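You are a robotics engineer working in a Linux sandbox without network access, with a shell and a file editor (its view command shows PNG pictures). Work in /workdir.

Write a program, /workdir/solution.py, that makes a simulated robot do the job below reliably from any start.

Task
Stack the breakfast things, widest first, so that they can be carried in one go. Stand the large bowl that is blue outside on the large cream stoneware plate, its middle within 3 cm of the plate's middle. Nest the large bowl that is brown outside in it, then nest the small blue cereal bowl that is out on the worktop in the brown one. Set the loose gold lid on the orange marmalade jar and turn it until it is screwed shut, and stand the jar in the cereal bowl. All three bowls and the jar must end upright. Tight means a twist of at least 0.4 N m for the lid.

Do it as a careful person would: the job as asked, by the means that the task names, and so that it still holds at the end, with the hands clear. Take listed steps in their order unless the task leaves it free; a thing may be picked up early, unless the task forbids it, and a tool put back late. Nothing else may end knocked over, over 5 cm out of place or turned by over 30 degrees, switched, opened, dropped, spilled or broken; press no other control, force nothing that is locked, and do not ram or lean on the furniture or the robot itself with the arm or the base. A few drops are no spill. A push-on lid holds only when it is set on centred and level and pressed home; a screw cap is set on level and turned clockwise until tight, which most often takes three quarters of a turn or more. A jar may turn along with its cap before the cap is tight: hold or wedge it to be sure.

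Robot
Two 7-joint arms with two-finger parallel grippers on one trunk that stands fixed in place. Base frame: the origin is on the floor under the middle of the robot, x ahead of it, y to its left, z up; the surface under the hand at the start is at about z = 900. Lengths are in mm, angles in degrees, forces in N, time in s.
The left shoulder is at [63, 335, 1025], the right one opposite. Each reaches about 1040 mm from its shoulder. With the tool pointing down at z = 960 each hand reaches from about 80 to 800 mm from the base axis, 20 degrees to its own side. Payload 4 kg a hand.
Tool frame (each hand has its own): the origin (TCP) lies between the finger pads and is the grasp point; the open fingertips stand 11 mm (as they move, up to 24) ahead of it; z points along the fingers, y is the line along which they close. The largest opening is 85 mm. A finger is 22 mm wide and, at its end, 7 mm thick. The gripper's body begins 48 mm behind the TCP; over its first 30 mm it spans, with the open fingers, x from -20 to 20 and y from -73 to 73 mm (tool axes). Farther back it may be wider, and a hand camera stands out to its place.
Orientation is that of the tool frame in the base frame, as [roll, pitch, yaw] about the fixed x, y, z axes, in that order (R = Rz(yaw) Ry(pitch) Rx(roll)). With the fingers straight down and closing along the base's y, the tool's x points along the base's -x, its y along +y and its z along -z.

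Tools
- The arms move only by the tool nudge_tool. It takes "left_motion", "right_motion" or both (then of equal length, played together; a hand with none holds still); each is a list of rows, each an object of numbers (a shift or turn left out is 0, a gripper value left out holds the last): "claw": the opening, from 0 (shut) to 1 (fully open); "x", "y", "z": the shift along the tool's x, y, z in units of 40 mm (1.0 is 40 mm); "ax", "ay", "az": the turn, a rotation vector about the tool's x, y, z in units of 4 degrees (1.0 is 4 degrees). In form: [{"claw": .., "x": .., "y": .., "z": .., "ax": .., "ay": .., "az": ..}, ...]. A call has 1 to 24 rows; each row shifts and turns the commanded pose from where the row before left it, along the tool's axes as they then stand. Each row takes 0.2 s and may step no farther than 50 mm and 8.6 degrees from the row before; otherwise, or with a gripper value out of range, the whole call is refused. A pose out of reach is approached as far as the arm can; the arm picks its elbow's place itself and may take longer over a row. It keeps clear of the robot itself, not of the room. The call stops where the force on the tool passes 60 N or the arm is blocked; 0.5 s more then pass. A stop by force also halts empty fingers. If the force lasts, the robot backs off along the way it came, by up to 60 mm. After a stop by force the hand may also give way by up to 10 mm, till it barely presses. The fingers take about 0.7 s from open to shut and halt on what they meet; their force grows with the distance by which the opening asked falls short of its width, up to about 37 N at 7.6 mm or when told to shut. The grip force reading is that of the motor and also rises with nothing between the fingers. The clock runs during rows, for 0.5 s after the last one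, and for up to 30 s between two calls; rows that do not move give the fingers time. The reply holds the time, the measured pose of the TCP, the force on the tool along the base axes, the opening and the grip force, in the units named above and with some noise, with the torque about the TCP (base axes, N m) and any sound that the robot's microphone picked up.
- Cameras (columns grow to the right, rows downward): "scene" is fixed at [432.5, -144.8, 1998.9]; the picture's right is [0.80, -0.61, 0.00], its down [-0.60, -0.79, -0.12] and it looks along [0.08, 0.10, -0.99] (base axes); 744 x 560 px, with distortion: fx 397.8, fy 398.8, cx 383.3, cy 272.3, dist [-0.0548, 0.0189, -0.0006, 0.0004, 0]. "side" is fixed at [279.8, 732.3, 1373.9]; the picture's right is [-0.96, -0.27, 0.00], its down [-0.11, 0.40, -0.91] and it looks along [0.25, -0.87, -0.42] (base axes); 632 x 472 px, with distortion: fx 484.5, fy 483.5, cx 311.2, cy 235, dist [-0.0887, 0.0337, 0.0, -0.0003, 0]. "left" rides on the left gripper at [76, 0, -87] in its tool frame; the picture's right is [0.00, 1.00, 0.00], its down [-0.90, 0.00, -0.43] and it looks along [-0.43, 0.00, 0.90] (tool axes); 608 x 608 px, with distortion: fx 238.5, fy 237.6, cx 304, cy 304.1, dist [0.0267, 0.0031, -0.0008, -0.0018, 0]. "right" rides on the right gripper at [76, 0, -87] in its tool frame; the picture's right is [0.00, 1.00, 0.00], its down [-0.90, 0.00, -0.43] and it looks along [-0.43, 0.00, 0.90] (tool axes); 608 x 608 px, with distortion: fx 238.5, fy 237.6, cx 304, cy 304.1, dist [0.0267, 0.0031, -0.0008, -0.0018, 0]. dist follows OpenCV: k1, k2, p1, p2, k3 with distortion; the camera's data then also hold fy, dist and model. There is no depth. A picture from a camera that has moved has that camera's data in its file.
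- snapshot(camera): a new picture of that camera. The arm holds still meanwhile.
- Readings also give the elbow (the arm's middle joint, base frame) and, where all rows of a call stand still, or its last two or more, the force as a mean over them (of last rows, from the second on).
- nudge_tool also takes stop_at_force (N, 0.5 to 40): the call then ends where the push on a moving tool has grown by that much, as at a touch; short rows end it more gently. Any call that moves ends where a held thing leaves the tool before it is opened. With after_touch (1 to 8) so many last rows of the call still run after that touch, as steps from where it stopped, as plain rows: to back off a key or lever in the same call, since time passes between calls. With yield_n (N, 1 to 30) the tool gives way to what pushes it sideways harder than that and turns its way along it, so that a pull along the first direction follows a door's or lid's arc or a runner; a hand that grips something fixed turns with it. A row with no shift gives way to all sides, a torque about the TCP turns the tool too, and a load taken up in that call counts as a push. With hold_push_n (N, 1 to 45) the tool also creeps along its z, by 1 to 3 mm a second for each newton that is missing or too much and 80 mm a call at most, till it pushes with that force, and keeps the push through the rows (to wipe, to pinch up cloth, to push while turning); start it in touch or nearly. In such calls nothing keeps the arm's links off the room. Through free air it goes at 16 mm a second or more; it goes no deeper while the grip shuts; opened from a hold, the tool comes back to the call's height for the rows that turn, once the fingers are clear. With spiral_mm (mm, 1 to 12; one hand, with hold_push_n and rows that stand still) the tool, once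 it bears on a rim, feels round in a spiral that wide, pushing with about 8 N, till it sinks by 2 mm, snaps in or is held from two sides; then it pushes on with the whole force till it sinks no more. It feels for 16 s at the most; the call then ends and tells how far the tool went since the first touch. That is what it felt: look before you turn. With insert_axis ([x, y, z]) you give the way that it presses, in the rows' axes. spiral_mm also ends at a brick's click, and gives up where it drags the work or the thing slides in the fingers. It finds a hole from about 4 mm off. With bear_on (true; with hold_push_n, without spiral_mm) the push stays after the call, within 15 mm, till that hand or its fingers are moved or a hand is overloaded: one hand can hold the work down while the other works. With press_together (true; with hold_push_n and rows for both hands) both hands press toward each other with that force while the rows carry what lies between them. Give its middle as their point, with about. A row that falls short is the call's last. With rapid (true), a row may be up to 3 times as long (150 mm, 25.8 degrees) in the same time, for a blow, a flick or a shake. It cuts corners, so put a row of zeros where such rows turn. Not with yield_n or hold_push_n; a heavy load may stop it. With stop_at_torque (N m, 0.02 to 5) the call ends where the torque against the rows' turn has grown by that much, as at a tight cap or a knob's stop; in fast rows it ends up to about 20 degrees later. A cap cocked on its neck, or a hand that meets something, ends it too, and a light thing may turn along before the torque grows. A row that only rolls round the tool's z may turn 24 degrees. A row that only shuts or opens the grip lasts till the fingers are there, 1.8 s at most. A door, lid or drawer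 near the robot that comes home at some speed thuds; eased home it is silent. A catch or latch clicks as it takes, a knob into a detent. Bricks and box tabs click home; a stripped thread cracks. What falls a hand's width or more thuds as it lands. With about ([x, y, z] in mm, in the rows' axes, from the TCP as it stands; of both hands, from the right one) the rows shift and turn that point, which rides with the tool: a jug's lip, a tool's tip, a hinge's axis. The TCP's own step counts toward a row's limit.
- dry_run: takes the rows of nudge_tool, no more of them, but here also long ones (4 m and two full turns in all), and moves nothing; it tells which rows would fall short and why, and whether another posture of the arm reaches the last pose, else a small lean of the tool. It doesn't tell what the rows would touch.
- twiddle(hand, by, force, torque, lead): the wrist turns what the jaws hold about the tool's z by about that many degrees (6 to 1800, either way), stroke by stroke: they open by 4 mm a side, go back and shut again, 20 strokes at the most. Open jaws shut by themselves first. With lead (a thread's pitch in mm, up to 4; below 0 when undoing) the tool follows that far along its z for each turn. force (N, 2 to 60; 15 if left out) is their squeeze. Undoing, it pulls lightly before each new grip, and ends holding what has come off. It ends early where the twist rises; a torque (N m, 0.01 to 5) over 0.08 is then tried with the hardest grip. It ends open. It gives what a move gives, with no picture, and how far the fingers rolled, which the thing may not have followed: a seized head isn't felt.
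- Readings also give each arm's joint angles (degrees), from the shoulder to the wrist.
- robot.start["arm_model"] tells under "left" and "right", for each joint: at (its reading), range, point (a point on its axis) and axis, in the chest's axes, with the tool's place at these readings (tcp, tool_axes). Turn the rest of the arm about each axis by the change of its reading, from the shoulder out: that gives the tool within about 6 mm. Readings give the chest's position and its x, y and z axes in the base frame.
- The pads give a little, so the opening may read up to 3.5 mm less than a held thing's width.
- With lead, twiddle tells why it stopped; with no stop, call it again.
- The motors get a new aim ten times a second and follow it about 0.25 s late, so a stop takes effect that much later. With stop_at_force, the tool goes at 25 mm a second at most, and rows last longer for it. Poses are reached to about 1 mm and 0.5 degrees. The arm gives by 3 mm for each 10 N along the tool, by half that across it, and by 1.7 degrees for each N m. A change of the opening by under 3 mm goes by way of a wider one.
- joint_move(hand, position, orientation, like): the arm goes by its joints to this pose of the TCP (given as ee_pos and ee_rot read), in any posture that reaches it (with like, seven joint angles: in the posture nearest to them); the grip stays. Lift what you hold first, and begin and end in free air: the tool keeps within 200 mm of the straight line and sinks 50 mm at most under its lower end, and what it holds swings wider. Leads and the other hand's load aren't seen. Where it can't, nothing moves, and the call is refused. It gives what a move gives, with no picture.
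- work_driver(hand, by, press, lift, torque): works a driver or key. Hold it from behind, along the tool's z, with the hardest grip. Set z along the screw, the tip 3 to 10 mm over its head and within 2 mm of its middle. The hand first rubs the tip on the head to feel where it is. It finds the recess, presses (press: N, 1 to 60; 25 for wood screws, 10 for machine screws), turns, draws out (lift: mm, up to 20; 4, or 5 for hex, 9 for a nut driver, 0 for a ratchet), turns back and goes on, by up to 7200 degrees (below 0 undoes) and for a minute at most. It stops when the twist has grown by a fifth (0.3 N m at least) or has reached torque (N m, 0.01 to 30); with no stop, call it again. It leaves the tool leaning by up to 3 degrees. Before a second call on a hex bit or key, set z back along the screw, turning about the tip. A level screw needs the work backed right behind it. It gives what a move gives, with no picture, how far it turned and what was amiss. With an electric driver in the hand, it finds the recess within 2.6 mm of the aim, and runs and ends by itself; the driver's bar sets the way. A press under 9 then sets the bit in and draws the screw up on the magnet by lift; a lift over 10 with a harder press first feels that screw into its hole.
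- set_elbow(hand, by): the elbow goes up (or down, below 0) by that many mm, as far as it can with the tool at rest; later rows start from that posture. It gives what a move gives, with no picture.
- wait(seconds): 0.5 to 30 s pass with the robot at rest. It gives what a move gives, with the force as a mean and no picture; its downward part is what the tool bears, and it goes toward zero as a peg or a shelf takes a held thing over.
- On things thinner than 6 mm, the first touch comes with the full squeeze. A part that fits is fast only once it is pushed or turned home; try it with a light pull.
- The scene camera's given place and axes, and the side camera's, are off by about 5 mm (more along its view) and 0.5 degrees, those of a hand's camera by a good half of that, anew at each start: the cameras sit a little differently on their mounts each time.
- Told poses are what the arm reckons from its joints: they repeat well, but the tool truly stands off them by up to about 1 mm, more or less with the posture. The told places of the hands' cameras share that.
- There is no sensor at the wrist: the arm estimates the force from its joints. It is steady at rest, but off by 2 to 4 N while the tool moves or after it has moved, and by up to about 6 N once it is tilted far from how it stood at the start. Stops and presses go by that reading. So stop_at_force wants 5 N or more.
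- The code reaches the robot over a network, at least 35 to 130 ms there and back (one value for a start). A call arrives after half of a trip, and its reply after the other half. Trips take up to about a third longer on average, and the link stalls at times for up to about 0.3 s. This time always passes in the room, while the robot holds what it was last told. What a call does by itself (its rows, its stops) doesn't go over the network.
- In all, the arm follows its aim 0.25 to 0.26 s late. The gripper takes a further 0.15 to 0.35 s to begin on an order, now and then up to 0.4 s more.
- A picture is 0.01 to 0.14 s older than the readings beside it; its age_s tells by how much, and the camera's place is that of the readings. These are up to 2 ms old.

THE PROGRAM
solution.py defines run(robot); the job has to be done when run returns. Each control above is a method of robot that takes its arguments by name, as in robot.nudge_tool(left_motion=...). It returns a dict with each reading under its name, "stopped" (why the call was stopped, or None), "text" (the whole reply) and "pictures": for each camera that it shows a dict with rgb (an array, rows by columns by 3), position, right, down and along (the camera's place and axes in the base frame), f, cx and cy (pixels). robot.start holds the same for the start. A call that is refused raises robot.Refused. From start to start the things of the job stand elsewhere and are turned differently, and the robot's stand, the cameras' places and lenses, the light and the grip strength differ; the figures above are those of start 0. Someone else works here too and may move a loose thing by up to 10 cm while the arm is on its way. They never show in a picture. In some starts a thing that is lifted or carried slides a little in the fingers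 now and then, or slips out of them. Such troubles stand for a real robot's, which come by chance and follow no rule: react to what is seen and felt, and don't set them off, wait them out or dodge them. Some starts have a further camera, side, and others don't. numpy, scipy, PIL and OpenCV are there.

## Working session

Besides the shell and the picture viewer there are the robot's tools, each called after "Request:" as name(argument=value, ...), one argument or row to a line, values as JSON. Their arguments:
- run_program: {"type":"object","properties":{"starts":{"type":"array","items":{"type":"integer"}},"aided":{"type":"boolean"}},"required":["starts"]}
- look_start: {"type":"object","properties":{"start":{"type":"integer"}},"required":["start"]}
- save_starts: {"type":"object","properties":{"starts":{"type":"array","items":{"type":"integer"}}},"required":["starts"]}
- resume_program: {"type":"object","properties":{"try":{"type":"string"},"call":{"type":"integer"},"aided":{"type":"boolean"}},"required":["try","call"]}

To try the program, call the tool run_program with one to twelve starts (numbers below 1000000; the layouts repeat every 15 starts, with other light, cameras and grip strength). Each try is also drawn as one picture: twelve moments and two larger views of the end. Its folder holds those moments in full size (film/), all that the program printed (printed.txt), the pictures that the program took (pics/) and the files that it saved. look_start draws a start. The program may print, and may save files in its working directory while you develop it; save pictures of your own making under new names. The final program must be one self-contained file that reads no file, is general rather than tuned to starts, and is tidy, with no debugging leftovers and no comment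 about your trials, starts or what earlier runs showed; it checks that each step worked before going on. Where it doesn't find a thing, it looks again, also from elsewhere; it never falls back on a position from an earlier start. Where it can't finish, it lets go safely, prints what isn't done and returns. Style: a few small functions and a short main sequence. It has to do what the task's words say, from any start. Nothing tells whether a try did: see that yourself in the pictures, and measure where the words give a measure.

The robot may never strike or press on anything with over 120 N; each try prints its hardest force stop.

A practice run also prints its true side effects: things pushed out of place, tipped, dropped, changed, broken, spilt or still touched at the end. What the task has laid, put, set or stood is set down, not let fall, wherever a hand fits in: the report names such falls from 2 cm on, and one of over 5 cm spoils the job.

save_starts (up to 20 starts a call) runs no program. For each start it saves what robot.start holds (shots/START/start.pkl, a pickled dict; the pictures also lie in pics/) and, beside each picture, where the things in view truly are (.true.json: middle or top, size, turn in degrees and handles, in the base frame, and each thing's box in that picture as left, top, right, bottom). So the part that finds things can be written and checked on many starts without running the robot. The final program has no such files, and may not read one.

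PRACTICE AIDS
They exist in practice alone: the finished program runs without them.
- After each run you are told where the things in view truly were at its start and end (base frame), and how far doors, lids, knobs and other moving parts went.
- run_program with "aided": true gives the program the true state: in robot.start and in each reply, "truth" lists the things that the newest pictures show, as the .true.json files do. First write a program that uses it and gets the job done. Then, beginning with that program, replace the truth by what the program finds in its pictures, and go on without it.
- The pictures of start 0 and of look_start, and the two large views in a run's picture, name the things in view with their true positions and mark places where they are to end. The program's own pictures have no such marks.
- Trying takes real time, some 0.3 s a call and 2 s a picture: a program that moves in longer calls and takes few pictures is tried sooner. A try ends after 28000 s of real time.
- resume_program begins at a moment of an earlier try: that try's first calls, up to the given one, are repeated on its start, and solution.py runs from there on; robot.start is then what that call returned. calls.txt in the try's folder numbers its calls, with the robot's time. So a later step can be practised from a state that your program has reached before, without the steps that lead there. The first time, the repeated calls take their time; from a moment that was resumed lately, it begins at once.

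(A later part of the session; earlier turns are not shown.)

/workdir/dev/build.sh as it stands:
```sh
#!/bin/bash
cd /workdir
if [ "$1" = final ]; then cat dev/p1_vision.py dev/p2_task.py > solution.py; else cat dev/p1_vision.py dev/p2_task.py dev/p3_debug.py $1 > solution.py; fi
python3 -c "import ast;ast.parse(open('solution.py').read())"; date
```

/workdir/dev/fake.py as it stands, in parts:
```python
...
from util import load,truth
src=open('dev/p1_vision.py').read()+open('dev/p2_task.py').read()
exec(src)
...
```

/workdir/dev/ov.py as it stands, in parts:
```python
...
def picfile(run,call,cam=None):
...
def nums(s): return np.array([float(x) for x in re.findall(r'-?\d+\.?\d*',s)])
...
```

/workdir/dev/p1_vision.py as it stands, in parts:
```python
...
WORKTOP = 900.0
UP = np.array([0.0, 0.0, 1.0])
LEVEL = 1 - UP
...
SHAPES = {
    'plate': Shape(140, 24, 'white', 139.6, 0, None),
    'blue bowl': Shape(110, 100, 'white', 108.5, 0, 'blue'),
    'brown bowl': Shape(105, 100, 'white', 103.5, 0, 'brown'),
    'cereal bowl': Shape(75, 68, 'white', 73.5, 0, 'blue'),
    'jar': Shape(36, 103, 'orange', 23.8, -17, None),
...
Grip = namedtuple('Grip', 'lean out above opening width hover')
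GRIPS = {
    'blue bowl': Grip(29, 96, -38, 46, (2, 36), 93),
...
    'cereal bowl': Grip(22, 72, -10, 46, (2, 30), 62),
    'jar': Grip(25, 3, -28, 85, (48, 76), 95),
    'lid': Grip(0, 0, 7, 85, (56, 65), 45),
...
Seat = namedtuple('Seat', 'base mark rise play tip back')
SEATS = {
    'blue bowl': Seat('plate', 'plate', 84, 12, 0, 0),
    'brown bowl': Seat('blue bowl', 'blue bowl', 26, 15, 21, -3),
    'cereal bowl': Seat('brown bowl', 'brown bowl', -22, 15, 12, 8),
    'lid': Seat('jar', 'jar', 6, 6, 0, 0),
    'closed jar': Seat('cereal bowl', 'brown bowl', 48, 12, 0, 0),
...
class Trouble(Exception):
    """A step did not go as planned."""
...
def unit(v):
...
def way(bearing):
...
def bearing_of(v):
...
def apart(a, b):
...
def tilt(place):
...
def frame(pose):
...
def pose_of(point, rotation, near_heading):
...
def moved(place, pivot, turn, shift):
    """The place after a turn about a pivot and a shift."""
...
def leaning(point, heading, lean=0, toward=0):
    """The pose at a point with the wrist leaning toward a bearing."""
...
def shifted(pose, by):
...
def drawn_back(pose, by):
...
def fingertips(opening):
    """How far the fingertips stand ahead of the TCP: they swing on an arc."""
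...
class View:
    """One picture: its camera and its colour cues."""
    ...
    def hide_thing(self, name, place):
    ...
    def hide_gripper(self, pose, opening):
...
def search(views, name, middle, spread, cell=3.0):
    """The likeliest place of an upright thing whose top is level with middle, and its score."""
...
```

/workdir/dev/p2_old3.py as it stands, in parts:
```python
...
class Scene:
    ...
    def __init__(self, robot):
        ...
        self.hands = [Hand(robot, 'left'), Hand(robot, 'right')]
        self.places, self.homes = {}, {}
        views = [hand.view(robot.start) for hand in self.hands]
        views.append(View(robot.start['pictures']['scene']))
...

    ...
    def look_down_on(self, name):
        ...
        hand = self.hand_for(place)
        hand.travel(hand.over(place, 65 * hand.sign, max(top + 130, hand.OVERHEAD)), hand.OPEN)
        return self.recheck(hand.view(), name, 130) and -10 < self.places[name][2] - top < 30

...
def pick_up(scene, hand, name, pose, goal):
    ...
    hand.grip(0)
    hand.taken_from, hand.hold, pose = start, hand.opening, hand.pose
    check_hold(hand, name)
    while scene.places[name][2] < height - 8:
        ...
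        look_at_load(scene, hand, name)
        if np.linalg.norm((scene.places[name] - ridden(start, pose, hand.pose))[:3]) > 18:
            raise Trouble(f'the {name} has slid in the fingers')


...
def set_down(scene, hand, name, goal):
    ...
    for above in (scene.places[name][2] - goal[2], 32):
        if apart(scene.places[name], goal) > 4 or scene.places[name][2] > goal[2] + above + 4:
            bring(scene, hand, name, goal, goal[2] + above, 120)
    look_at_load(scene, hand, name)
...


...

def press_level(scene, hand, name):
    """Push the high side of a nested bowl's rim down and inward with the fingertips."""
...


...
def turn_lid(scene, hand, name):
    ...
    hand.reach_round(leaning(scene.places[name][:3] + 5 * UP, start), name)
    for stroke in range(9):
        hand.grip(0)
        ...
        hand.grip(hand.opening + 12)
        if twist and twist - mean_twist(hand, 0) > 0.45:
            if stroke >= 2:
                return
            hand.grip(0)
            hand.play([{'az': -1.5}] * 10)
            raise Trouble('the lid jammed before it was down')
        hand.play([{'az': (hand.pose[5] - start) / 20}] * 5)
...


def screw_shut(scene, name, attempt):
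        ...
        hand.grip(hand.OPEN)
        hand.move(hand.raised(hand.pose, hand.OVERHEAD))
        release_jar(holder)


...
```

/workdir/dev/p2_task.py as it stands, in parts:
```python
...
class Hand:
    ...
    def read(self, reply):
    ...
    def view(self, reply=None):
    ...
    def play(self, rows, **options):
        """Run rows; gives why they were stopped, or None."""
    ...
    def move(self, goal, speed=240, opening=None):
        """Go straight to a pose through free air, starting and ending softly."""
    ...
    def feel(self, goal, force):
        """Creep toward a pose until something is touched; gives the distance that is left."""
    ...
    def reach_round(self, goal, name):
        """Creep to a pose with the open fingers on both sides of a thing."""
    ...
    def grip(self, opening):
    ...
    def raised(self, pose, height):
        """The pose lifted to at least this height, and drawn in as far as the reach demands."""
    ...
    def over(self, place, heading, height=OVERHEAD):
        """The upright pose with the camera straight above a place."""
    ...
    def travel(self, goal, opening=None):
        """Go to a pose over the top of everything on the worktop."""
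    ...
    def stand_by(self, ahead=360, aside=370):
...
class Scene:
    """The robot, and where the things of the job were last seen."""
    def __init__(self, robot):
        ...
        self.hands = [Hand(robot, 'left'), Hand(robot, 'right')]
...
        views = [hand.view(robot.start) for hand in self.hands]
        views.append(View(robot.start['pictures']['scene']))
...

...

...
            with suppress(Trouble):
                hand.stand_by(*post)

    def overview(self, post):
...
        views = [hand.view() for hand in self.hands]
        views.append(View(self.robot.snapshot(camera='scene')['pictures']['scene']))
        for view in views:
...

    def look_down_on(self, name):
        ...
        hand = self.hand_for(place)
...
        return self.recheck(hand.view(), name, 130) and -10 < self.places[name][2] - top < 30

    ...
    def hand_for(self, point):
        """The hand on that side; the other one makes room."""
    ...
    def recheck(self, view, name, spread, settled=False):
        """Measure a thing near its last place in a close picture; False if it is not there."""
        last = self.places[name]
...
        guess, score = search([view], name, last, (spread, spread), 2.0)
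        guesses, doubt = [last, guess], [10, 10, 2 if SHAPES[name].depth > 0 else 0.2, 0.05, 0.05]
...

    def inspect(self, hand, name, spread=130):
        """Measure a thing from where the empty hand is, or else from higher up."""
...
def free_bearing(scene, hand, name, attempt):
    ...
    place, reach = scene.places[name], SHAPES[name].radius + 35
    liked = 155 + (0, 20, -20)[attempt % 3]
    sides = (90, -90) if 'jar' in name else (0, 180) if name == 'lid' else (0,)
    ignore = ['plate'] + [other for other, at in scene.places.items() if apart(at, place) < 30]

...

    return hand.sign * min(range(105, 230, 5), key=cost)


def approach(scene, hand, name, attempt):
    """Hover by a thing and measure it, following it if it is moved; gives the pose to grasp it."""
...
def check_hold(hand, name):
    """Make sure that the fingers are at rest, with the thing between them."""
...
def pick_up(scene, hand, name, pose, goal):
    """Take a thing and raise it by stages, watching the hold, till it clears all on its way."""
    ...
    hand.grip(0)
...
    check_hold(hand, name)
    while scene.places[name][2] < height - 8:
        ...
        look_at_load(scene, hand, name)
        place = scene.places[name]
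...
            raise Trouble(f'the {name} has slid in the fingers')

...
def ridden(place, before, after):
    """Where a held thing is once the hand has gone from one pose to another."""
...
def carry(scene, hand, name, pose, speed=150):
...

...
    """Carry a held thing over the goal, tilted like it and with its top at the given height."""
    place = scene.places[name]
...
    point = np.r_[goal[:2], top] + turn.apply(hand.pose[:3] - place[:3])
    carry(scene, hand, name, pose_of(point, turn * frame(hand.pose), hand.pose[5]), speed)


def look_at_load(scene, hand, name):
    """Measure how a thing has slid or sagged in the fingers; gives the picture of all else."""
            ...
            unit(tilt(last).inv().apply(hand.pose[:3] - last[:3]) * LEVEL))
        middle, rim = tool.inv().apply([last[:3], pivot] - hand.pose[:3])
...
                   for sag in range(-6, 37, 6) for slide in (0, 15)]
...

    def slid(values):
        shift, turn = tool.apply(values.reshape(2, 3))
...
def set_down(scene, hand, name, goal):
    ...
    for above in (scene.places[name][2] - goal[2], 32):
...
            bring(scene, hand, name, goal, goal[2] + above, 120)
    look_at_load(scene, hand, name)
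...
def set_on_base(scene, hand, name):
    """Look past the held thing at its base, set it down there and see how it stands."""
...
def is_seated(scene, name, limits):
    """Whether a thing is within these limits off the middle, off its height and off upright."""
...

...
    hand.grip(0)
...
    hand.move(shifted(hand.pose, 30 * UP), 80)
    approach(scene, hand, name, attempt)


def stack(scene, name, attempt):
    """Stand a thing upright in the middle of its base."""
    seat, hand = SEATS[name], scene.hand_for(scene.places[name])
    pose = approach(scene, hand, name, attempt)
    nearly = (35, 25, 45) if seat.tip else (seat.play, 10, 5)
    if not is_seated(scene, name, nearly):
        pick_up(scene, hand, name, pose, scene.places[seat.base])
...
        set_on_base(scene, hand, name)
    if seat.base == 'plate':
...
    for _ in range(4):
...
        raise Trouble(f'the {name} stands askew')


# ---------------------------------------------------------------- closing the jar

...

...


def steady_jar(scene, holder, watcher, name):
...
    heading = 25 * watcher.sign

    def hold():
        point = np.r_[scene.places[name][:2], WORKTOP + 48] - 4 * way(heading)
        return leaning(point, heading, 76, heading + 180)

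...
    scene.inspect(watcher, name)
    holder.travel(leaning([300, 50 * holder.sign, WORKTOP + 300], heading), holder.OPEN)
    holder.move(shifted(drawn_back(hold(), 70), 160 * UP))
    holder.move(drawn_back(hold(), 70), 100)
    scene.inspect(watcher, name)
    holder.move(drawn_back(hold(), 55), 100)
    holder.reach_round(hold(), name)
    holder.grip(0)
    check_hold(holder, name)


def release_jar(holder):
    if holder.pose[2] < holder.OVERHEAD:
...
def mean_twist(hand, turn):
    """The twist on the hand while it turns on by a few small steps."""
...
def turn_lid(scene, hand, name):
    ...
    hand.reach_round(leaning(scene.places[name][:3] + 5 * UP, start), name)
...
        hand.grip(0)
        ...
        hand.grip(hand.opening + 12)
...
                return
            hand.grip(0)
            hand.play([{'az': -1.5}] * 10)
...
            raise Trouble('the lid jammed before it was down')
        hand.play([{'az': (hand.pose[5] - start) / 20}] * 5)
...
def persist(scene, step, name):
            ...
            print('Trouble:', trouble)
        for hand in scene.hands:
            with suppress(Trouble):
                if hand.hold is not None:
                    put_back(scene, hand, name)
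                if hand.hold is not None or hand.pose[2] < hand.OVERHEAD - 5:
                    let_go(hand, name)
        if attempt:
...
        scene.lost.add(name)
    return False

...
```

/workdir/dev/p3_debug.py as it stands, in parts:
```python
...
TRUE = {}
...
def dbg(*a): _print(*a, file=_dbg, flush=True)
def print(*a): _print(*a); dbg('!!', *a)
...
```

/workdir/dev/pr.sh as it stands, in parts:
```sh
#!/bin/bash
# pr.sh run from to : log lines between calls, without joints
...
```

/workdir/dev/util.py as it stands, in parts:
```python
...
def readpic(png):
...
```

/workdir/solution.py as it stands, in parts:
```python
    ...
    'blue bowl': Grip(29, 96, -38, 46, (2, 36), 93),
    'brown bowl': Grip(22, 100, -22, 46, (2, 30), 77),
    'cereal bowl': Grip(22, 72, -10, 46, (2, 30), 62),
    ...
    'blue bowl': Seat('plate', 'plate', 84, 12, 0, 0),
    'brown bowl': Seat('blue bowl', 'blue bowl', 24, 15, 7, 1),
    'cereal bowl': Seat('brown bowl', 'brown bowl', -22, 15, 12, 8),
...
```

```bash
cd /workdir && cp dev/p2_task.py dev/p2_old3.py && python3 - <<'E'
def sub(s, a, b):
    assert s.count(a) == 1, (s.count(a), a)
    return s.replace(a, b)
def subf(s, start, end, new):
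    i = s.index(start); j = s.index(end, i)
    return s[:i] + new + s[j:]
p = open('dev/p1_vision.py').read()
p = sub(p, "'brown bowl': Grip(22, 100, -22, 46, (2, 30), 77),", "'brown bowl': Grip(29, 91, -38, 46, (2, 36), 93),")
p = sub(p, "Seat('blue bowl', 'blue bowl', 24, 15, 7, 1)", "Seat('blue bowl', 'blue bowl', 26, 15, 21, -3)")
open('dev/p1_vision.py', 'w').write(p)

s = open('dev/p2_task.py').read()
s = sub(s, '''    def overview(self, post):
        """Pictures of the worktop without the known bowls, with the hands out of the way."""
        for hand in self.hands:
            hand.stand_by(*post)
''', '''    def stand_back(self, post=()):
        """Take both hands out of the way, the outer one first."""
        for hand in sorted(self.hands, key=lambda hand: -hand.pose[1] * hand.sign):
            with suppress(Trouble):
                hand.stand_by(*post)

    def overview(self, post):
        """Pictures of the worktop without the known bowls."""
        self.stand_back(post)
''')
s = sub(s, '''        hand.travel(hand.over(place, 65 * hand.sign, max(top + 130, hand.OVERHEAD)), hand.OPEN)
''', '''        lookout = place[:3] - 1.3 * SHAPES[name].radius * way(-25 * hand.sign)
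        hand.travel(hand.over(lookout, 65 * hand.sign, max(top + 110, hand.OVERHEAD)), hand.OPEN)
''')
s = sub(s, '''        last = self.places[name]
        guess, score = search([view]''', '''        last = self.places[name]
        if name == 'plate' and 'blue bowl' in self.places:
            view.hide_thing('blue bowl', self.places['blue bowl'])
        guess, score = search([view]''')
s = sub(s, '''    hand.taken_from, hand.hold, pose = start, hand.opening, hand.pose
''', '''    hand.taken_from, hand.hold = start, hand.opening
''')
s = sub(s, '''        if np.linalg.norm((scene.places[name] - ridden(start, pose, hand.pose))[:3]) > 18:
''', '''        place = scene.places[name]
        slide = tilt(place).inv().apply(hand.pose[:3] - place[:3])[2] - GRIPS[name].above
        if slide > 14 or np.hypot(*(place - start)[3:]) > 20:
''')
s = subf(s, 'def bring(', 'def look_at_load', '''def bring(scene, hand, name, goal, top, speed=150, spin=0):
    """Carry a held thing over the goal, tilted like it and with its top at the given height."""
    place = scene.places[name]
    turn = tilt(goal) * Rotation.from_euler('z', spin, degrees=True) * tilt(place).inv()
    point = np.r_[goal[:2], top] + turn.apply(hand.pose[:3] - place[:3])
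    carry(scene, hand, name, pose_of(point, turn * frame(hand.pose), hand.pose[5]), speed)


''')
s = subf(s, '        middle, rim = tool.inv()', '    def slid', '''        middle, rim = tool.inv().apply([last[:3], pivot] - hand.pose[:3])
        inward = np.sign(middle[1])
        aside = inward * (hand.opening / 2 - 1 + 0.15 * max(-13 - rim[2], 0)) - rim[1]
        guesses = [[0, aside, slide, inward * sag, 0, 0]
                   for sag in range(-6, 37, 6) for slide in (0, 15)]
        doubt = [2, 1.5, 4, 4, 2, 4]

''')
s = sub(s, '''        if apart(scene.places[name], goal) > 4 or scene.places[name][2] > goal[2] + above + 4:
            bring''', '''        if np.abs(shifted(goal, above * UP) - scene.places[name]).max() > 4:
            bring''')
s = subf(s, 'def press_level', '# ---------------------------------------------------------------- closing', '''def roll_level(scene, name, attempt):
    """Pinch a nested bowl's rim: lift its low side if that stands clear, else lower its high side."""
    place, base = scene.places[name], scene.places[SEATS[name].base]
    low = tilt(place).apply(SHAPES[name].edge * unit(tilt(place).apply(UP) * LEVEL))
    rim = place[:3] + 0.98 * (low if place[2] + low[2] > base[2] + 10 else -low)
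    hand = scene.hand_for(rim)
    heading = 65 * hand.sign + (bearing_of(low) - 65 * hand.sign) % 180 - 90
    pinch = leaning(rim + (fingertips(0) - 8) * UP, heading)
    hand.travel(shifted(pinch, 20 * UP), 24)
    hand.reach_round(pinch, name)
    hand.grip(0)
    hand.feel(np.r_[moved(pinch, place[:3], tilt(place).inv(), 0), heading], 8)
    hand.grip(24)
    hand.move(shifted(hand.pose, 30 * UP), 80)
    approach(scene, hand, name, attempt)


def stack(scene, name, attempt):
    """Stand a thing upright in the middle of its base."""
    seat, hand = SEATS[name], scene.hand_for(scene.places[name])
    pose = approach(scene, hand, name, attempt)
    nearly = (35, 25, 45) if seat.tip else (seat.play, 10, 5)
    if not is_seated(scene, name, nearly):
        pick_up(scene, hand, name, pose, scene.places[seat.base])
        spin = 50 * hand.sign - hand.pose[5] if SHAPES[name].wall else 0
        bring(scene, hand, name, scene.places[seat.base], scene.places[name][2], spin=spin)
        set_on_base(scene, hand, name)
    if seat.base == 'plate':
        scene.inspect(hand, seat.base, 40)
    for _ in range(4):
        if seat.tip and is_seated(scene, name, nearly) and np.hypot(*scene.places[name][3:]) > 3.5:
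            roll_level(scene, name, attempt)
    if not is_seated(scene, name, (seat.play + 2 * attempt, 12, 5 + attempt)):
        raise Trouble(f'the {name} stands askew')


''')
s = subf(s, 'def steady_jar', 'def release_jar', '''def watch(scene, hand, name):
    """Look at the jar from the outer side, leaving the other arm free to come and go."""
    side = 110 * hand.sign
    point = np.r_[scene.places[name][:2], hand.OVERHEAD] + 150 * way(side)
    hand.travel(leaning(point, -70 * hand.sign, 20, side), hand.OPEN)


def steady_jar(scene, holder, watcher, name):
    """Take the jar round its body from the side, while the other hand watches."""
    heading = 25 * watcher.sign

    def hold():
        point = np.r_[scene.places[name][:2], WORKTOP + 48] - 4 * way(heading)
        return leaning(point, heading, 76, heading + 180)

    watch(scene, watcher, name)
    scene.inspect(watcher, name)
    holder.travel(leaning([300, 50 * holder.sign, WORKTOP + 300], heading), holder.OPEN)
    holder.move(shifted(drawn_back(hold(), 70), 160 * UP))
    holder.move(drawn_back(hold(), 70), 100)
    scene.inspect(watcher, name)
    holder.move(drawn_back(hold(), 55), 100)
    holder.reach_round(hold(), name)
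    holder.grip(0)
    check_hold(holder, name)


''')
s = sub(s, "    for stroke in range(9):", "    for _ in range(9):")
s = sub(s, '''        if twist and twist - mean_twist(hand, 0) > 0.45:
            if stroke >= 2:
                return
            hand.grip(0)
            hand.play([{'az': -1.5}] * 10)
''', '''        scene.lid_turn += start - hand.pose[5]
        if twist and twist - mean_twist(hand, 0) > 0.5:
            if scene.lid_turn > 180:
                return
            hand.grip(0)
            hand.play([{'az': -1.5}] * 10)
            scene.lid_turn -= 60
''')
s = sub(s, '''        hand.move(hand.raised(hand.pose, hand.OVERHEAD))
        release_jar''', '''        watch(scene, hand, name)
        release_jar''')
s = sub(s, "        self.places, self.homes = {}, {}\n", "        self.places, self.homes, self.lid_turn = {}, {}, 0\n")
s = sub(s, '''        scene.lost.add(name)
    return False''', '''        if attempt:
            scene.stand_back()
        scene.lost.add(name)
    return False''')
s = sub(s, '''    for hand in scene.hands:
        with suppress(Trouble):
            hand.stand_by()
    print(''', '''    scene.stand_back()
    print(''')
open('dev/p2_task.py', 'w').write(s)
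E
cat > dev/e10.py <<'E'

STEPS = STEPS[:3]
E
python3 dev/fake.py 0 1 2 3 10 11 12 13 2>&1 | cut -c1-150 | tail -30; dev/build.sh dev/e10.py
```

```text
All done.
0 time 336 calls 170 pics 51
All done.
1 time 348 calls 174 pics 55
All done.
2 time 326 calls 166 pics 51
All done.
3 time 344 calls 173 pics 52
All done.
10 time 339 calls 171 pics 51
All done.
11 time 339 calls 171 pics 51
All done.
12 time 340 calls 172 pics 52
All done.
13 time 326 calls 166 pics 51
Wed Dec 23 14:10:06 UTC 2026
```

Request:
run_program(
  starts=[3,5,6,10,11,13],
  aided=true,
)

```text
start 3: the program ran to its end; ended at 161 s after 99 calls; force stops 0; side effects: none; picture: runs/017_start3/film.png
truly, at the start (base frame, mm): serving bowl middle [340.0, 183.0, 950.0], turned -95.0 degrees; large stoneware plate middle [390.0, -100.0, 912.0], turned -90.0 degrees; serving bowl middle [364.0, -439.0, 950.0], turned 95.0 degrees; serving bowl top [340.0, 183.0, 908.0], turned -95.0 degrees; cereal bowl middle [775.0, 120.0, 934.0], turned -90.0 degrees; serving bowl brown top [364.0, -439.0, 908.0], turned 95.0 degrees; orange marmalade jar middle [580.0, -10.0, 951.0], turned -90.0 degrees; dirty bowl top [775.0, 120.0, 908.0], turned -90.0 degrees; mug middle [350.0, 382.0, 947.0], turned -90.0 degrees; lid middle [580.0, 130.0, 907.0], turned -90.0 degrees
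truly, at the end (base frame, mm): serving bowl middle [392.0, -99.0, 958.0], turned -148.0 degrees; large stoneware plate middle [390.0, -100.0, 912.0], turned -90.0 degrees; serving bowl middle [390.0, -100.0, 980.0], turned 111.0 degrees; serving bowl top [392.0, -99.0, 916.0], turned -148.0 degrees; cereal bowl middle [396.0, -98.0, 972.0], turned -107.0 degrees; serving bowl brown top [389.0, -102.0, 938.0], turned 111.0 degrees; orange marmalade jar middle [580.0, -10.0, 951.0], turned -90.0 degrees; dirty bowl top [396.0, -99.0, 946.0], turned -107.0 degrees; mug middle [350.0, 382.0, 947.0], turned -90.0 degrees; sink plug middle [530.0, 445.0, 914.0], turned -90.0 degrees; notepad middle [547.0, -470.0, 904.0], turned -90.0 degrees; sponge middle [652.0, 363.0, 916.0]; mug middle [575.0, -640.0, 947.0], turned -120.0 degrees; block of cheese middle [672.0, -499.0, 924.0], turned -70.0 degrees
truly, parts that move: washing-up liquid flip lid turns from 0 (shut) to 150 (open) degrees: -0 at the start, -0 to -0 on the way, -0 at the end; spray bottle trigger turns from 0 (shut) to 20 (open) degrees: -0 at the start, -0 to -0 on the way, -0 at the end
All done.

start 5: the program ran to its end; ended at 153 s after 97 calls; force stops 0; side effects: none; picture: runs/017_start5/film.png
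truly, at the start (base frame, mm): serving bowl middle [359.0, 234.0, 950.0], turned 92.0 degrees; large stoneware plate middle [390.0, -50.0, 912.0], turned -90.0 degrees; serving bowl middle [339.0, -441.0, 950.0], turned -97.0 degrees; serving bowl top [359.0, 234.0, 908.0], turned 92.0 degrees; cereal bowl middle [730.0, 181.0, 934.0], turned 12.0 degrees; serving bowl brown top [339.0, -441.0, 908.0], turned -97.0 degrees; orange marmalade jar middle [580.0, 40.0, 951.0], turned -90.0 degrees; dirty bowl top [730.0, 181.0, 908.0], turned 12.0 degrees; lid middle [580.0, 180.0, 907.0], turned -90.0 degrees; mug middle [350.0, 432.0, 947.0], turned -90.0 degrees
truly, at the end (base frame, mm): serving bowl middle [393.0, -53.0, 958.0], turned 113.0 degrees; large stoneware plate middle [390.0, -50.0, 912.0], turned -90.0 degrees; serving bowl middle [393.0, -54.0, 984.0], turned -84.0 degrees; serving bowl top [393.0, -53.0, 916.0], turned 113.0 degrees; cereal bowl middle [392.0, -51.0, 976.0], turned -8.0 degrees; serving bowl brown top [392.0, -54.0, 942.0], turned -84.0 degrees; orange marmalade jar middle [580.0, 40.0, 951.0], turned -90.0 degrees; dirty bowl top [392.0, -51.0, 950.0], turned -8.0 degrees; mug middle [350.0, 432.0, 947.0], turned -90.0 degrees; notepad middle [547.0, -420.0, 904.0], turned -90.0 degrees; sink plug middle [530.0, 495.0, 914.0], turned -90.0 degrees; mug middle [575.0, -590.0, 947.0], turned -120.0 degrees; sponge middle [652.0, 413.0, 916.0]; lid middle [580.0, 180.0, 907.0], turned -90.0 degrees; block of cheese middle [673.0, -449.0, 924.0], turned -70.0 degrees; saucer middle [672.0, -447.0, 910.0], turned -90.0 degrees
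truly, parts that move: washing-up liquid flip lid turns from 0 (shut) to 150 (open) degrees: -0 at the start, -0 to -0 on the way, -0 at the end; spray bottle trigger turns from 0 (shut) to 20 (open) degrees: -0 at the start, -0 to -0 on the way, -0 at the end
All done.

start 6: the program ran to its end; ended at 146 s after 94 calls; force stops 0; side effects: none; picture: runs/017_start6/film.png
truly, at the start (base frame, mm): serving bowl middle [420.0, 220.0, 950.0], turned -90.0 degrees; large stoneware plate middle [440.0, -50.0, 912.0], turned -90.0 degrees; serving bowl middle [387.0, -353.0, 950.0], turned 156.0 degrees; serving bowl top [420.0, 220.0, 908.0], turned -90.0 degrees; cereal bowl middle [801.0, 180.0, 934.0], turned -12.0 degrees; serving bowl brown top [387.0, -353.0, 908.0], turned 156.0 degrees; orange marmalade jar middle [630.0, 40.0, 951.0], turned -90.0 degrees; dirty bowl top [801.0, 180.0, 908.0], turned -12.0 degrees; mug middle [400.0, 432.0, 947.0], turned -90.0 degrees; lid middle [630.0, 180.0, 907.0], turned -90.0 degrees
truly, at the end (base frame, mm): serving bowl middle [438.0, -47.0, 958.0], turned -87.0 degrees; large stoneware plate middle [440.0, -50.0, 912.0], turned -90.0 degrees; serving bowl middle [437.0, -47.0, 987.0], turned 163.0 degrees; serving bowl top [438.0, -47.0, 916.0], turned -87.0 degrees; cereal bowl middle [436.0, -45.0, 979.0], turned -30.0 degrees; serving bowl brown top [436.0, -47.0, 945.0], turned 163.0 degrees; orange marmalade jar middle [630.0, 40.0, 951.0], turned -90.0 degrees; dirty bowl top [436.0, -45.0, 953.0], turned -30.0 degrees; mug middle [400.0, 432.0, 947.0], turned -90.0 degrees; notepad middle [597.0, -420.0, 904.0], turned -90.0 degrees; sink plug middle [580.0, 495.0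, 914.0], turned -90.0 degrees; mug middle [625.0, -590.0, 947.0], turned -120.0 degrees
truly, parts that move: washing-up liquid flip lid turns from 0 (shut) to 150 (open) degrees: -0 at the start, -0 to -0 on the way, -0 at the end; spray bottle trigger turns from 0 (shut) to 20 (open) degrees: -0 at the start, -0 to -0 on the way, -0 at the end; wall cupboard light button slides from 0 (shut) to 2 (open) mm: -0 at the start, -0 to -0 on the way, -0 at the end
All done.

start 10: the program ran to its end; ended at 186 s after 120 calls; force stops 0; side effects: none; picture: runs/017_start10/film.png
truly, at the start (base frame, mm): serving bowl middle [370.0, 220.0, 950.0], turned -90.0 degrees; large stoneware plate middle [390.0, -50.0, 912.0], turned -90.0 degrees; serving bowl middle [367.0, -397.0, 950.0], turned -97.0 degrees; serving bowl top [370.0, 220.0, 908.0], turned -90.0 degrees; cereal bowl middle [745.0, 163.0, 934.0], turned -122.0 degrees; serving bowl brown top [367.0, -397.0, 908.0], turned -97.0 degrees; orange marmalade jar middle [580.0, 40.0, 951.0], turned -90.0 degrees; dirty bowl top [745.0, 163.0, 908.0], turned -122.0 degrees; mug middle [350.0, 432.0, 947.0], turned -90.0 degrees; lid middle [580.0, 180.0, 907.0], turned -90.0 degrees; notepad middle [547.0, -420.0, 904.0], turned -90.0 degrees
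truly, at the end (base frame, mm): serving bowl middle [390.0, -51.0, 958.0], turned -75.0 degrees; large stoneware plate middle [390.0, -50.0, 912.0], turned -90.0 degrees; serving bowl middle [390.0, -52.0, 987.0], turned -87.0 degrees; serving bowl top [390.0, -51.0, 916.0], turned -75.0 degrees; cereal bowl middle [386.0, -48.0, 978.0], turned -132.0 degrees; serving bowl brown top [390.0, -52.0, 945.0], turned -87.0 degrees; orange marmalade jar middle [580.0, 40.0, 951.0], turned -90.0 degrees; dirty bowl top [386.0, -48.0, 952.0], turned -132.0 degrees; mug middle [350.0, 432.0, 947.0], turned -90.0 degrees; notepad middle [547.0, -420.0, 904.0], turned -90.0 degrees; sink plug middle [530.0, 495.0, 914.0], turned -90.0 degrees; mug middle [575.0, -590.0, 947.0], turned -120.0 degrees; sponge middle [652.0, 413.0, 916.0]; lid middle [580.0, 180.0, 907.0], turned -90.0 degrees; block of cheese middle [672.0, -449.0, 924.0], turned -70.0 degrees; saucer middle [672.0, -447.0, 910.0], turned -90.0 degrees
truly, parts that move: washing-up liquid flip lid turns from 0 (shut) to 150 (open) degrees: -0 at the start, -0 to -0 on the way, -0 at the end; spray bottle trigger turns from 0 (shut) to 20 (open) degrees: -0 at the start, -0 to -0 on the way, -0 at the end
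All done.

start 11: the program ran to its end; ended at 158 s after 99 calls; force stops 0; side effects: none; picture: runs/017_start11/film.png
truly, at the start (base frame, mm): serving bowl middle [415.0, 149.0, 950.0], turned -83.0 degrees; large stoneware plate middle [433.0, -158.0, 912.0], turned -177.0 degrees; serving bowl middle [399.0, -437.0, 950.0], turned 98.0 degrees; serving bowl top [415.0, 149.0, 908.0], turned -83.0 degrees; cereal bowl middle [821.0, 94.0, 934.0], turned -177.0 degrees; serving bowl brown top [399.0, -437.0, 908.0], turned 98.0 degrees; orange marmalade jar middle [630.0, -10.0, 951.0], turned -90.0 degrees; dirty bowl top [821.0, 94.0, 908.0], turned -177.0 degrees; mug middle [400.0, 382.0, 947.0], turned -90.0 degrees; lid middle [630.0, 130.0, 907.0], turned -90.0 degrees
truly, at the end (base frame, mm): serving bowl middle [435.0, -161.0, 958.0], turned -121.0 degrees; large stoneware plate middle [433.0, -158.0, 912.0], turned -177.0 degrees; serving bowl middle [430.0, -165.0, 987.0], turned 110.0 degrees; serving bowl top [435.0, -161.0, 916.0], turned -121.0 degrees; cereal bowl middle [431.0, -161.0, 979.0], turned 170.0 degrees; serving bowl brown top [428.0, -167.0, 945.0], turned 110.0 degrees; orange marmalade jar middle [630.0, -10.0, 951.0], turned -90.0 degrees; dirty bowl top [430.0, -162.0, 953.0], turned 170.0 degrees; mug middle [400.0, 382.0, 947.0], turned -90.0 degrees; sink plug middle [580.0, 445.0, 914.0], turned -90.0 degrees; notepad middle [597.0, -470.0, 904.0], turned -90.0 degrees
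truly, parts that move: spray bottle trigger turns from 0 (shut) to 20 (open) degrees: -0 at the start, -0 to -0 on the way, -0 at the end; washing-up liquid flip lid turns from 0 (shut) to 150 (open) degrees: -0 at the start, -0 to -0 on the way, -0 at the end; wall cupboard light button slides from 0 (shut) to 2 (open) mm: -0 at the start, -0 to -0 on the way, -0 at the end
All done.

start 13: the program ran to its end; ended at 165 s after 112 calls; force stops 0; side effects: none; picture: runs/017_start13/film.png
truly, at the start (base frame, mm): serving bowl middle [450.0, 262.0, 950.0], turned 1.0 degrees; large stoneware plate middle [490.0, 0.0, 912.0], turned -90.0 degrees; serving bowl middle [446.0, -333.0, 950.0], turned -113.0 degrees; serving bowl top [450.0, 262.0, 908.0], turned 1.0 degrees; cereal bowl middle [875.0, 220.0, 934.0], turned -90.0 degrees; serving bowl brown top [446.0, -333.0, 908.0], turned -113.0 degrees; orange marmalade jar middle [680.0, 90.0, 951.0], turned -90.0 degrees; dirty bowl top [875.0, 220.0, 908.0], turned -90.0 degrees; mug middle [450.0, 482.0, 947.0], turned -90.0 degrees
truly, at the end (base frame, mm): serving bowl middle [489.0, -1.0, 958.0], turned -5.0 degrees; large stoneware plate middle [490.0, 0.0, 912.0], turned -90.0 degrees; serving bowl middle [486.0, -4.0, 987.0], turned -97.0 degrees; serving bowl top [489.0, -1.0, 916.0], turned -5.0 degrees; cereal bowl middle [486.0, 0.0, 979.0], turned -104.0 degrees; serving bowl brown top [484.0, -5.0, 945.0], turned -97.0 degrees; orange marmalade jar middle [680.0, 90.0, 951.0], turned -90.0 degrees; dirty bowl top [485.0, -1.0, 953.0], turned -104.0 degrees; mug middle [450.0, 482.0, 947.0], turned -90.0 degrees; notepad middle [647.0, -370.0, 904.0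], turned -90.0 degrees; dish brush middle [450.0, -650.0, 920.0], turned -90.0 degrees; sink plug middle [630.0, 545.0, 914.0], turned -90.0 degrees
truly, parts that move: washing-up liquid flip lid turns from 0 (shut) to 150 (open) degrees: -0 at the start, -0 to -0 on the way, -0 at the end; spray bottle trigger turns from 0 (shut) to 20 (open) degrees: -0 at the start, -0 to -0 on the way, -0 at the end; wall cupboard light button slides from 0 (shut) to 2 (open) mm: -0 at the start, -0 to -0 on the way, -0 at the end
All done.
```

```bash
cd /workdir && cat > dev/sum.py <<'E'
# compact story of a run: true tilt (measured tilt) at each fit, by thing
import sys,re,glob,numpy as np
for run in sorted(glob.glob('runs/'+sys.argv[1])):
    out=run[5:]; cur=None
    for l in open(run+'/dbg.txt'):
        m=re.match(r'\s+([MH]) ([a-z ]+) \[(.*?)\] -> (None|\[.*?\]) seen (\S+) match (\S+) n\d+(?: TRUE .* tilt (\d+))?',l)
        if m:
            if m[2] not in sys.argv[2].split(','): continue
            if m[2]!=cur: out+='\n  '+m[2]+':'; cur=m[2]
            t='None' if m[4]=='None' else '%.0f'%np.hypot(*[float(x) for x in m[4][1:-1].split()][3:])
            out+=f' {m[1]}{m[7]}({t})'+(f'[s{m[5]} m{m[6]}]' if float(m[6])<.8 or float(m[5])<.3 or m[2]=='plate' else '')
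        elif 'grip<pick_up' in l: out+=' G'+re.search(r' o \S+ (\S+)',l)[1]
        elif 'feel<roll_level' in l: out+=' ROLL'+('!' if 'TOUCH' in l else '')+'o'+re.search(r' o (\S+)',l)[1]
        elif l.startswith('!!'): out+=' <'+l[3:].strip()[:60]+'>'
        elif 'out of reach' in l: out+=' <REACH '+l.split()[0]+'>'
    print(out)
E
python3 dev/sum.py '017*' 'blue bowl,brown bowl,cereal bowl,plate' | tr -d '\n' | sed 's/017_/\n\n017_/g'; echo
```

```text
017_start10  blue bowl: M0(5)[s0.79 m0.73] M0(5)[s0.82 m0.74] G23.0 H7(7) H7(7) H7(7) H7(7) H3(3)  plate: M0(0)[s0.49 m0.98]  blue bowl: H0(0) M0(0)  plate: M0(0)[s0.47 m1.00]  brown bowl: M0(1) G22.6 H1(1) H1(1) H1(1) H1(1) H4(3)  blue bowl: M0(0)  brown bowl: H22(21) M12(12) ROLLo5.2 M4(3) ROLLo5.2 M4(4) ROLLo4.8 M1(1)  cereal bowl: M0(1) G26.4 H5(6) H5(6) H5(6) H5(6) H2(2)  brown bowl: M1(1)  cereal bowl: H13(12) M1(0) <All done.>

017_start11  blue bowl: M0(0) G17.3 H7(6) H9(8) H9(8) H8(8) H1(1)  plate: M0(0)[s0.47 m1.00]  blue bowl: H0(0) M0(0)  plate: M0(0)[s0.47 m1.00]  brown bowl: M0(1) G17.5 H6(5) H5(4) H5(4) H5(4) H5(4) H1(1)  blue bowl: M0(0)  brown bowl: H22(21) M15(14) ROLLo3.9 M4(3) M4(3)  cereal bowl: M0(1) G21.2 H4(5) H4(5) H4(5) H4(4) H2(3)  brown bowl: M4(3)  cereal bowl: H13(13) M3(3) <All done.>

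017_start13  blue bowl: M0(0) G15.6 H7(7) H8(8) H8(8) H8(8) H2(1)  plate: M0(0)[s0.44 m1.00]  blue bowl: H0(0) M0(0)  plate: M0(0)[s0.46 m1.00]  brown bowl: M0(0) G17.2 H7(7) H8(8) H8(7) H7(7) H7(7) H1(1)  blue bowl: M0(0)  brown bowl: H21(21)[s0.61 m0.79] M20(20) ROLLo6.0 M16(16) ROLLo6.0 M3(3) M3(3)  cereal bowl: M0(1) M0(1) G20.7 H3(3) H4(3) H3(3) H4(3) H3(4)  brown bowl: M3(3)  cereal bowl: H13(12) M3(3) <All done.>

017_start3  blue bowl: M0(0) G35.4 H4(4) H4(4) H4(4) H4(4) H0(0)  plate: M0(0)[s0.46 m0.98]  blue bowl: H0(0) M0(0)  plate: M0(0)[s0.44 m1.00]  brown bowl: M0(0) G33.7 H1(1) H1(1) H1(1) H1(1) H0(0)  blue bowl: M0(0)  brown bowl: H21(21) M22(22) ROLLo6.7 M3(2) M3(3)  cereal bowl: M0(1) G39.4 H3(4) H3(3) H3(3) H3(3) H2(2)  brown bowl: M3(3)  cereal bowl: H12(12) M3(2) <All done.>

017_start5  blue bowl: M0(6)[s0.78 m0.73] M0(6)[s0.82 m0.74] G37.1 H2(2) H2(2) H2(2) H3(3)  plate: M0(0)[s0.44 m0.98]  blue bowl: H1(1) M0(0)  plate: M0(0)[s0.46 m1.00]  brown bowl: M0(0) G34.9 H2(2) H1(1) H1(1) H1(1) H0(0)  blue bowl: M0(0)  brown bowl: H21(21) M23(23) ROLLo6.8 M1(1) M1(1)  cereal bowl: M0(1) G39.1 H4(5) H4(5) H4(4) H4(4) H1(1)  brown bowl: M1(1)  cereal bowl: H13(12) M1(1) <All done.>

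017_start6  blue bowl: M0(0) G40.1 H2(2) H1(1) H1(1) H0(0)  plate: M0(0)[s0.45 m0.98]  blue bowl: H0(0) M0(0)  plate: M0(0)[s0.43 m1.00]  brown bowl: M0(0) G40.1 H1(1) H0(2) H0(0) H0(0) H0(0)  blue bowl: M0(0)  brown bowl: H21(21) M21(21) ROLLo6.0 M1(1) M1(1)  cereal bowl: M0(1) G44.7 H4(4) H4(3) H4(3) H4(3) H1(1)  brown bowl: M1(1)  cereal bowl: H12(12) M1(2) <All done.>
```

```bash
cd /workdir && dev/pr.sh 017_start5 4 12 | cut -c1-190; python3 dev/ov.py 017_start5 $(grep -m2 'snap left' runs/017_start5/dbg.txt | sed -E 's/#([0-9]+).*/\1/' | paste -sd,)
```

```text
#4 21.3 l move<travel [289.1 358.3 1110.8] F [1. 1.4 1.7] Tz -0.09 o 46.5 0.0 
#5 23.1 l move<travel [288.4 359.5 1042.9] F [-0.1 1.6 2.1] Tz 0.16 o 46.5 0.1 
#6 snap left
 S blue bowl 1 [359. 229. 1000.] 0.42
 M blue bowl [359. 237. 1000. 0. 0.] -> [356.7 235.1 1012.9 -6.2 1.2] seen 0.78 match 0.73 n27 TRUE [359 234 950] top 1000.0 tilt 0 yaw 92.0
#7 25.4 l move<travel [277.3 355.6 1045.7] F [-0.5 0.5 1. ] Tz -0.11 o 46.5 0.0 
#8 snap left
 S blue bowl 1 [354.7 241.1 1012.9] 0.31
 M blue bowl [356.7 235.1 1012.9 -6.2 1.2] -> [354.7 238.6 1012.8 -4.2 3.6] seen 0.82 match 0.74 n27 TRUE [359 234 950] top 1000.0 tilt 0 yaw 92.0
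#9 27.4 l move<pick_up [280.5 346.5 1033.6] F [0.7 0.4 1.2] Tz 0.01 o 46.5 0.0 
#10 31.1 l feel<<genexpr> [297.7 315.3 973.1] F [1.5 0.5 1.4] Tz -0.07 o 46.5 0.1 
#11 33.2 l grip<pick_up [298. 315. 972.7] F [1.7 0.3 1.4] Tz -0.1 o 15.2 37.1 
#12 34.7 l move<carry [297.9 316. 994.3] F [1.2 -0.1 -5.9] Tz -0.04 o 15.2 37.0 
```

View /workdir/tmp/ov.png

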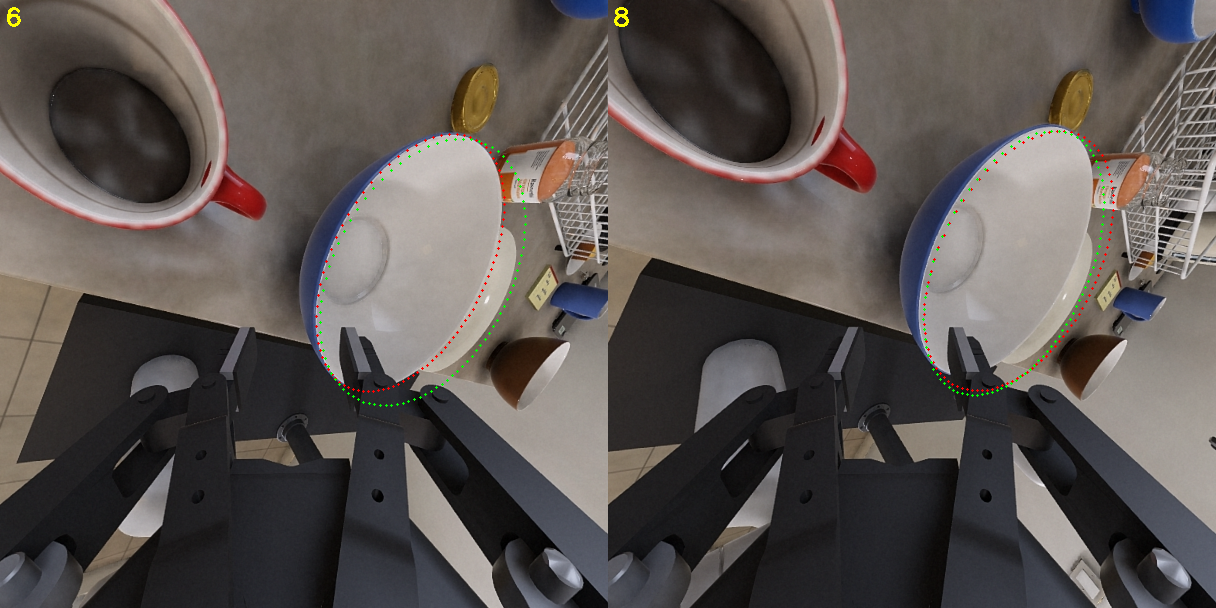

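```bash
cd /workdir && cat > dev/ed.py <<'E'
def sub(s, a, b):
    assert s.count(a) == 1, (s.count(a), a)
    return s.replace(a, b)
def subf(s, start, end, new):
    i = s.index(start); j = s.index(end, i)
    return s[:i] + new + s[j:]
E
python3 - <<'E'
import sys; sys.path.insert(0,'dev')
from ed import *
s = open('dev/p2_task.py').read()
s = sub(s, '''        if name == 'plate' and 'blue bowl' in self.places:
            view.hide_thing('blue bowl', self.places['blue bowl'])
''', '''        for other, place in self.places.items():
            alike = other != name and SHAPES[other].cue == SHAPES[name].cue
            if alike and (name == 'plate' or apart(place, last) > 100):
                view.hide_thing(other, place)
''')
s = sub(s, "    liked = 155 + (0, 20, -20)[attempt % 3]\n", "    liked = 160 + (0, 20, -20)[attempt % 3]\n")
s = sub(s, "min(range(105, 230, 5), key=cost)", "min(range(140 if SHAPES[name].wall else 105, 235, 5), key=cost)")
open('dev/p2_task.py', 'w').write(s)
E
cat > dev/rm.py <<'E'
# replay the standing-thing measurements of runs offline
import sys,re,glob,pickle; sys.path.insert(0,'dev')
from util import *; from ov import picfile,nums
from multiprocessing import Pool
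exec(open('dev/p1_vision.py').read()+open('dev/p2_task.py').read())
np.set_printoptions(precision=1,suppress=True)
def one(run):
    out=[]; places={}; call=0
    for l in open(run+'/dbg.txt'):
        if l[0]=='#': call=int(l.split()[0][1:])
        m=re.match(r'\s+S ([a-z ]+) 3 \[(.*?)\]',l)
        if m: places[m[1]]=np.r_[nums(m[2]),0,0]
        m=re.match(r'\s+([MH]) ([a-z ]+) \[(.*?)\] -> (None|\[.*?\]).*TRUE \[(.*?)\] top (\S+) tilt (\d+)',l)
        if not m: continue
        if m[1]=='M' and SHAPES[m[2]].cue=='white' and not prev.lstrip().startswith('H'):
            sc=Scene.__new__(Scene); sc.places=dict(places); sc.places[m[2]]=nums(m[3])
            pic=readpic(picfile(run,call)); v=View(pic)
            R=Rotation.from_matrix(np.array([pic['right'],pic['down'],pic['along']]).T@np.array([[0,1,0],[-.9,0,-.43],[-.43,0,.9]])/np.array([.99745,1,.99745]))
            v.hide_gripper(pose_of(v.eye-R.apply([76,0,-87]),R,0),op)
            ok=sc.recheck(v,m[2],40); p=sc.places[m[2]]
            c=p[:3]-tilt(p).apply(SHAPES[m[2]].height/2*UP); e=np.linalg.norm(c-nums(m[5])); te=abs(np.hypot(*p[3:])-int(m[7]))
            out.append((run[5:],call,m[2],ok,round(e,1),round(te,1)))
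        if m[4]!='None': places[m[2]]=nums(m[4])
        if m[1]=='H': prev=l; hc=call
    return out
def one2(run):
    global prev,op
    out=[]; places={}; call=0; hc=-1; ops={'l':85,'r':85}
    for l in open(run+'/dbg.txt'):
        if l[0]=='#':
            w=l.split(); call=int(w[0][1:])
            if w[1]=='snap': op=ops.get(w[2][0],85)
            else: ops[w[2]]=float(re.search(r' o (\S+)',l)[1])
        m=re.match(r'\s+S ([a-z ]+) 3 \[(.*?)\]',l)
        if m: places[m[1]]=np.r_[nums(m[2]),0,0]
        m=re.match(r'\s+([MH]) ([a-z ]+) \[(.*?)\] -> (None|\[.*?\]).*TRUE \[(.*?)\] top (\S+) tilt (\d+)',l)
        if not m: continue
        if m[1]=='M' and SHAPES[m[2]].cue=='white':
            sc=Scene.__new__(Scene); sc.places=dict(places); sc.places[m[2]]=nums(m[3])
            pic=readpic(picfile(run,call)); v=View(pic)
            R=Rotation.from_matrix(np.array([pic['right'],pic['down'],pic['along']]).T@np.array([[0,1,0],[-.9,0,-.43],[-.43,0,.9]])/np.array([.99745,1,.99745]))
            v.hide_gripper(pose_of(v.eye-R.apply([76,0,-87]),R,0),op)
            if hc==call: v.hide_thing(hn,places[hn])
            ok=sc.recheck(v,m[2],12 if hc==call else 40,hc==call); p=sc.places[m[2]]
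            c=p[:3]-tilt(p).apply(SHAPES[m[2]].height/2*UP); e=np.linalg.norm(c-nums(m[5])); te=abs(np.hypot(*p[3:])-int(m[7]))
            out.append((run[5:],call,m[2],ok,round(float(e),1),round(float(te),1),round(apart(nums(m[3]),nums(m[5])))))
        if m[4]!='None': places[m[2]]=nums(m[4])
        if m[1]=='H': hn=m[2]; hc=call
    return out
if __name__=='__main__':
    res=sum(Pool(4).map(one2,sorted(glob.glob('runs/'+sys.argv[1]))),[])
    print(len(res),'median err',np.median([r[4] for r in res]))
    for r in res:
        if not r[3] or r[4]>3.5 or r[5]>1.8: print(r)
E
python3 - <<'E'
s=open('/workdir/dev/rm.py').read()
i=s.index('def one(run)'); j=s.index('def one2')
open('/workdir/dev/rm.py','w').write(s[:i]+s[j:])
E
nproc; time OMP_NUM_THREADS=1 python3 dev/rm.py '017*'
```

```text
2
77 median err 2.9
('017_start10', 6, 'blue bowl', True, 5.7, 0.4, 5)
('017_start10', 8, 'blue bowl', True, 5.8, 0.3, 4)
('017_start10', 29, 'blue bowl', True, 4.6, 0.2, 3)
('017_start10', 69, 'brown bowl', True, 3.6, 0.5, 1)
('017_start10', 81, 'brown bowl', True, 4.3, 0.3, 5)
('017_start10', 93, 'brown bowl', True, 4.3, 0.3, 6)
('017_start10', 97, 'cereal bowl', True, 4.0, 1.4, 7)
('017_start10', 118, 'cereal bowl', True, 6.9, 0.8, 12)
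('017_start11', 7, 'blue bowl', True, 3.7, 0.3, 1)
('017_start11', 28, 'blue bowl', True, 4.4, 0.5, 1)
('017_start13', 6, 'blue bowl', True, 4.0, 0.4, 5)
('017_start13', 28, 'blue bowl', True, 3.6, 0.5, 1)
('017_start13', 50, 'blue bowl', True, 4.0, 0.5, 1)
('017_start13', 86, 'cereal bowl', True, 4.5, 0.6, 9)
('017_start13', 88, 'cereal bowl', True, 5.0, 0.6, 1)
('017_start13', 110, 'cereal bowl', True, 5.7, 0.2, 10)
('017_start3', 7, 'blue bowl', True, 5.0, 0.3, 4)
('017_start3', 21, 'plate', True, 5.3, 0.0, 2)
('017_start3', 28, 'blue bowl', True, 5.7, 0.2, 4)
('017_start3', 29, 'plate', True, 5.5, 0.0, 4)
('017_start3', 74, 'cereal bowl', True, 5.4, 0.8, 5)
('017_start3', 87, 'brown bowl', True, 3.6, 0.4, 4)
('017_start3', 97, 'cereal bowl', True, 7.5, 0.8, 7)
('017_start5', 6, 'blue bowl', True, 3.7, 0.2, 3)
('017_start5', 8, 'blue bowl', True, 4.0, 0.3, 3)
('017_start5', 33, 'brown bowl', True, 5.2, 0.3, 5)
('017_start5', 54, 'brown bowl', True, 5.8, 0.2, 18)
('017_start5', 65, 'brown bowl', True, 5.0, 0.3, 3)
('017_start5', 68, 'brown bowl', True, 5.5, 0.2, 1)
('017_start6', 52, 'brown bowl', True, 3.6, 0.1, 19)
real	0m5.680s
user	0m9.790s
sys	0m0.226s
```

```bash
cd /workdir && python3 dev/fake.py 3 5 10 12 2>&1 | cut -c1-150 | tail; dev/build.sh
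```

```text
All done.
3 time 343 calls 173 pics 52
All done.
5 time 345 calls 172 pics 51
All done.
10 time 344 calls 172 pics 51
All done.
12 time 344 calls 173 pics 52
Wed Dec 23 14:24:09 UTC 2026
```

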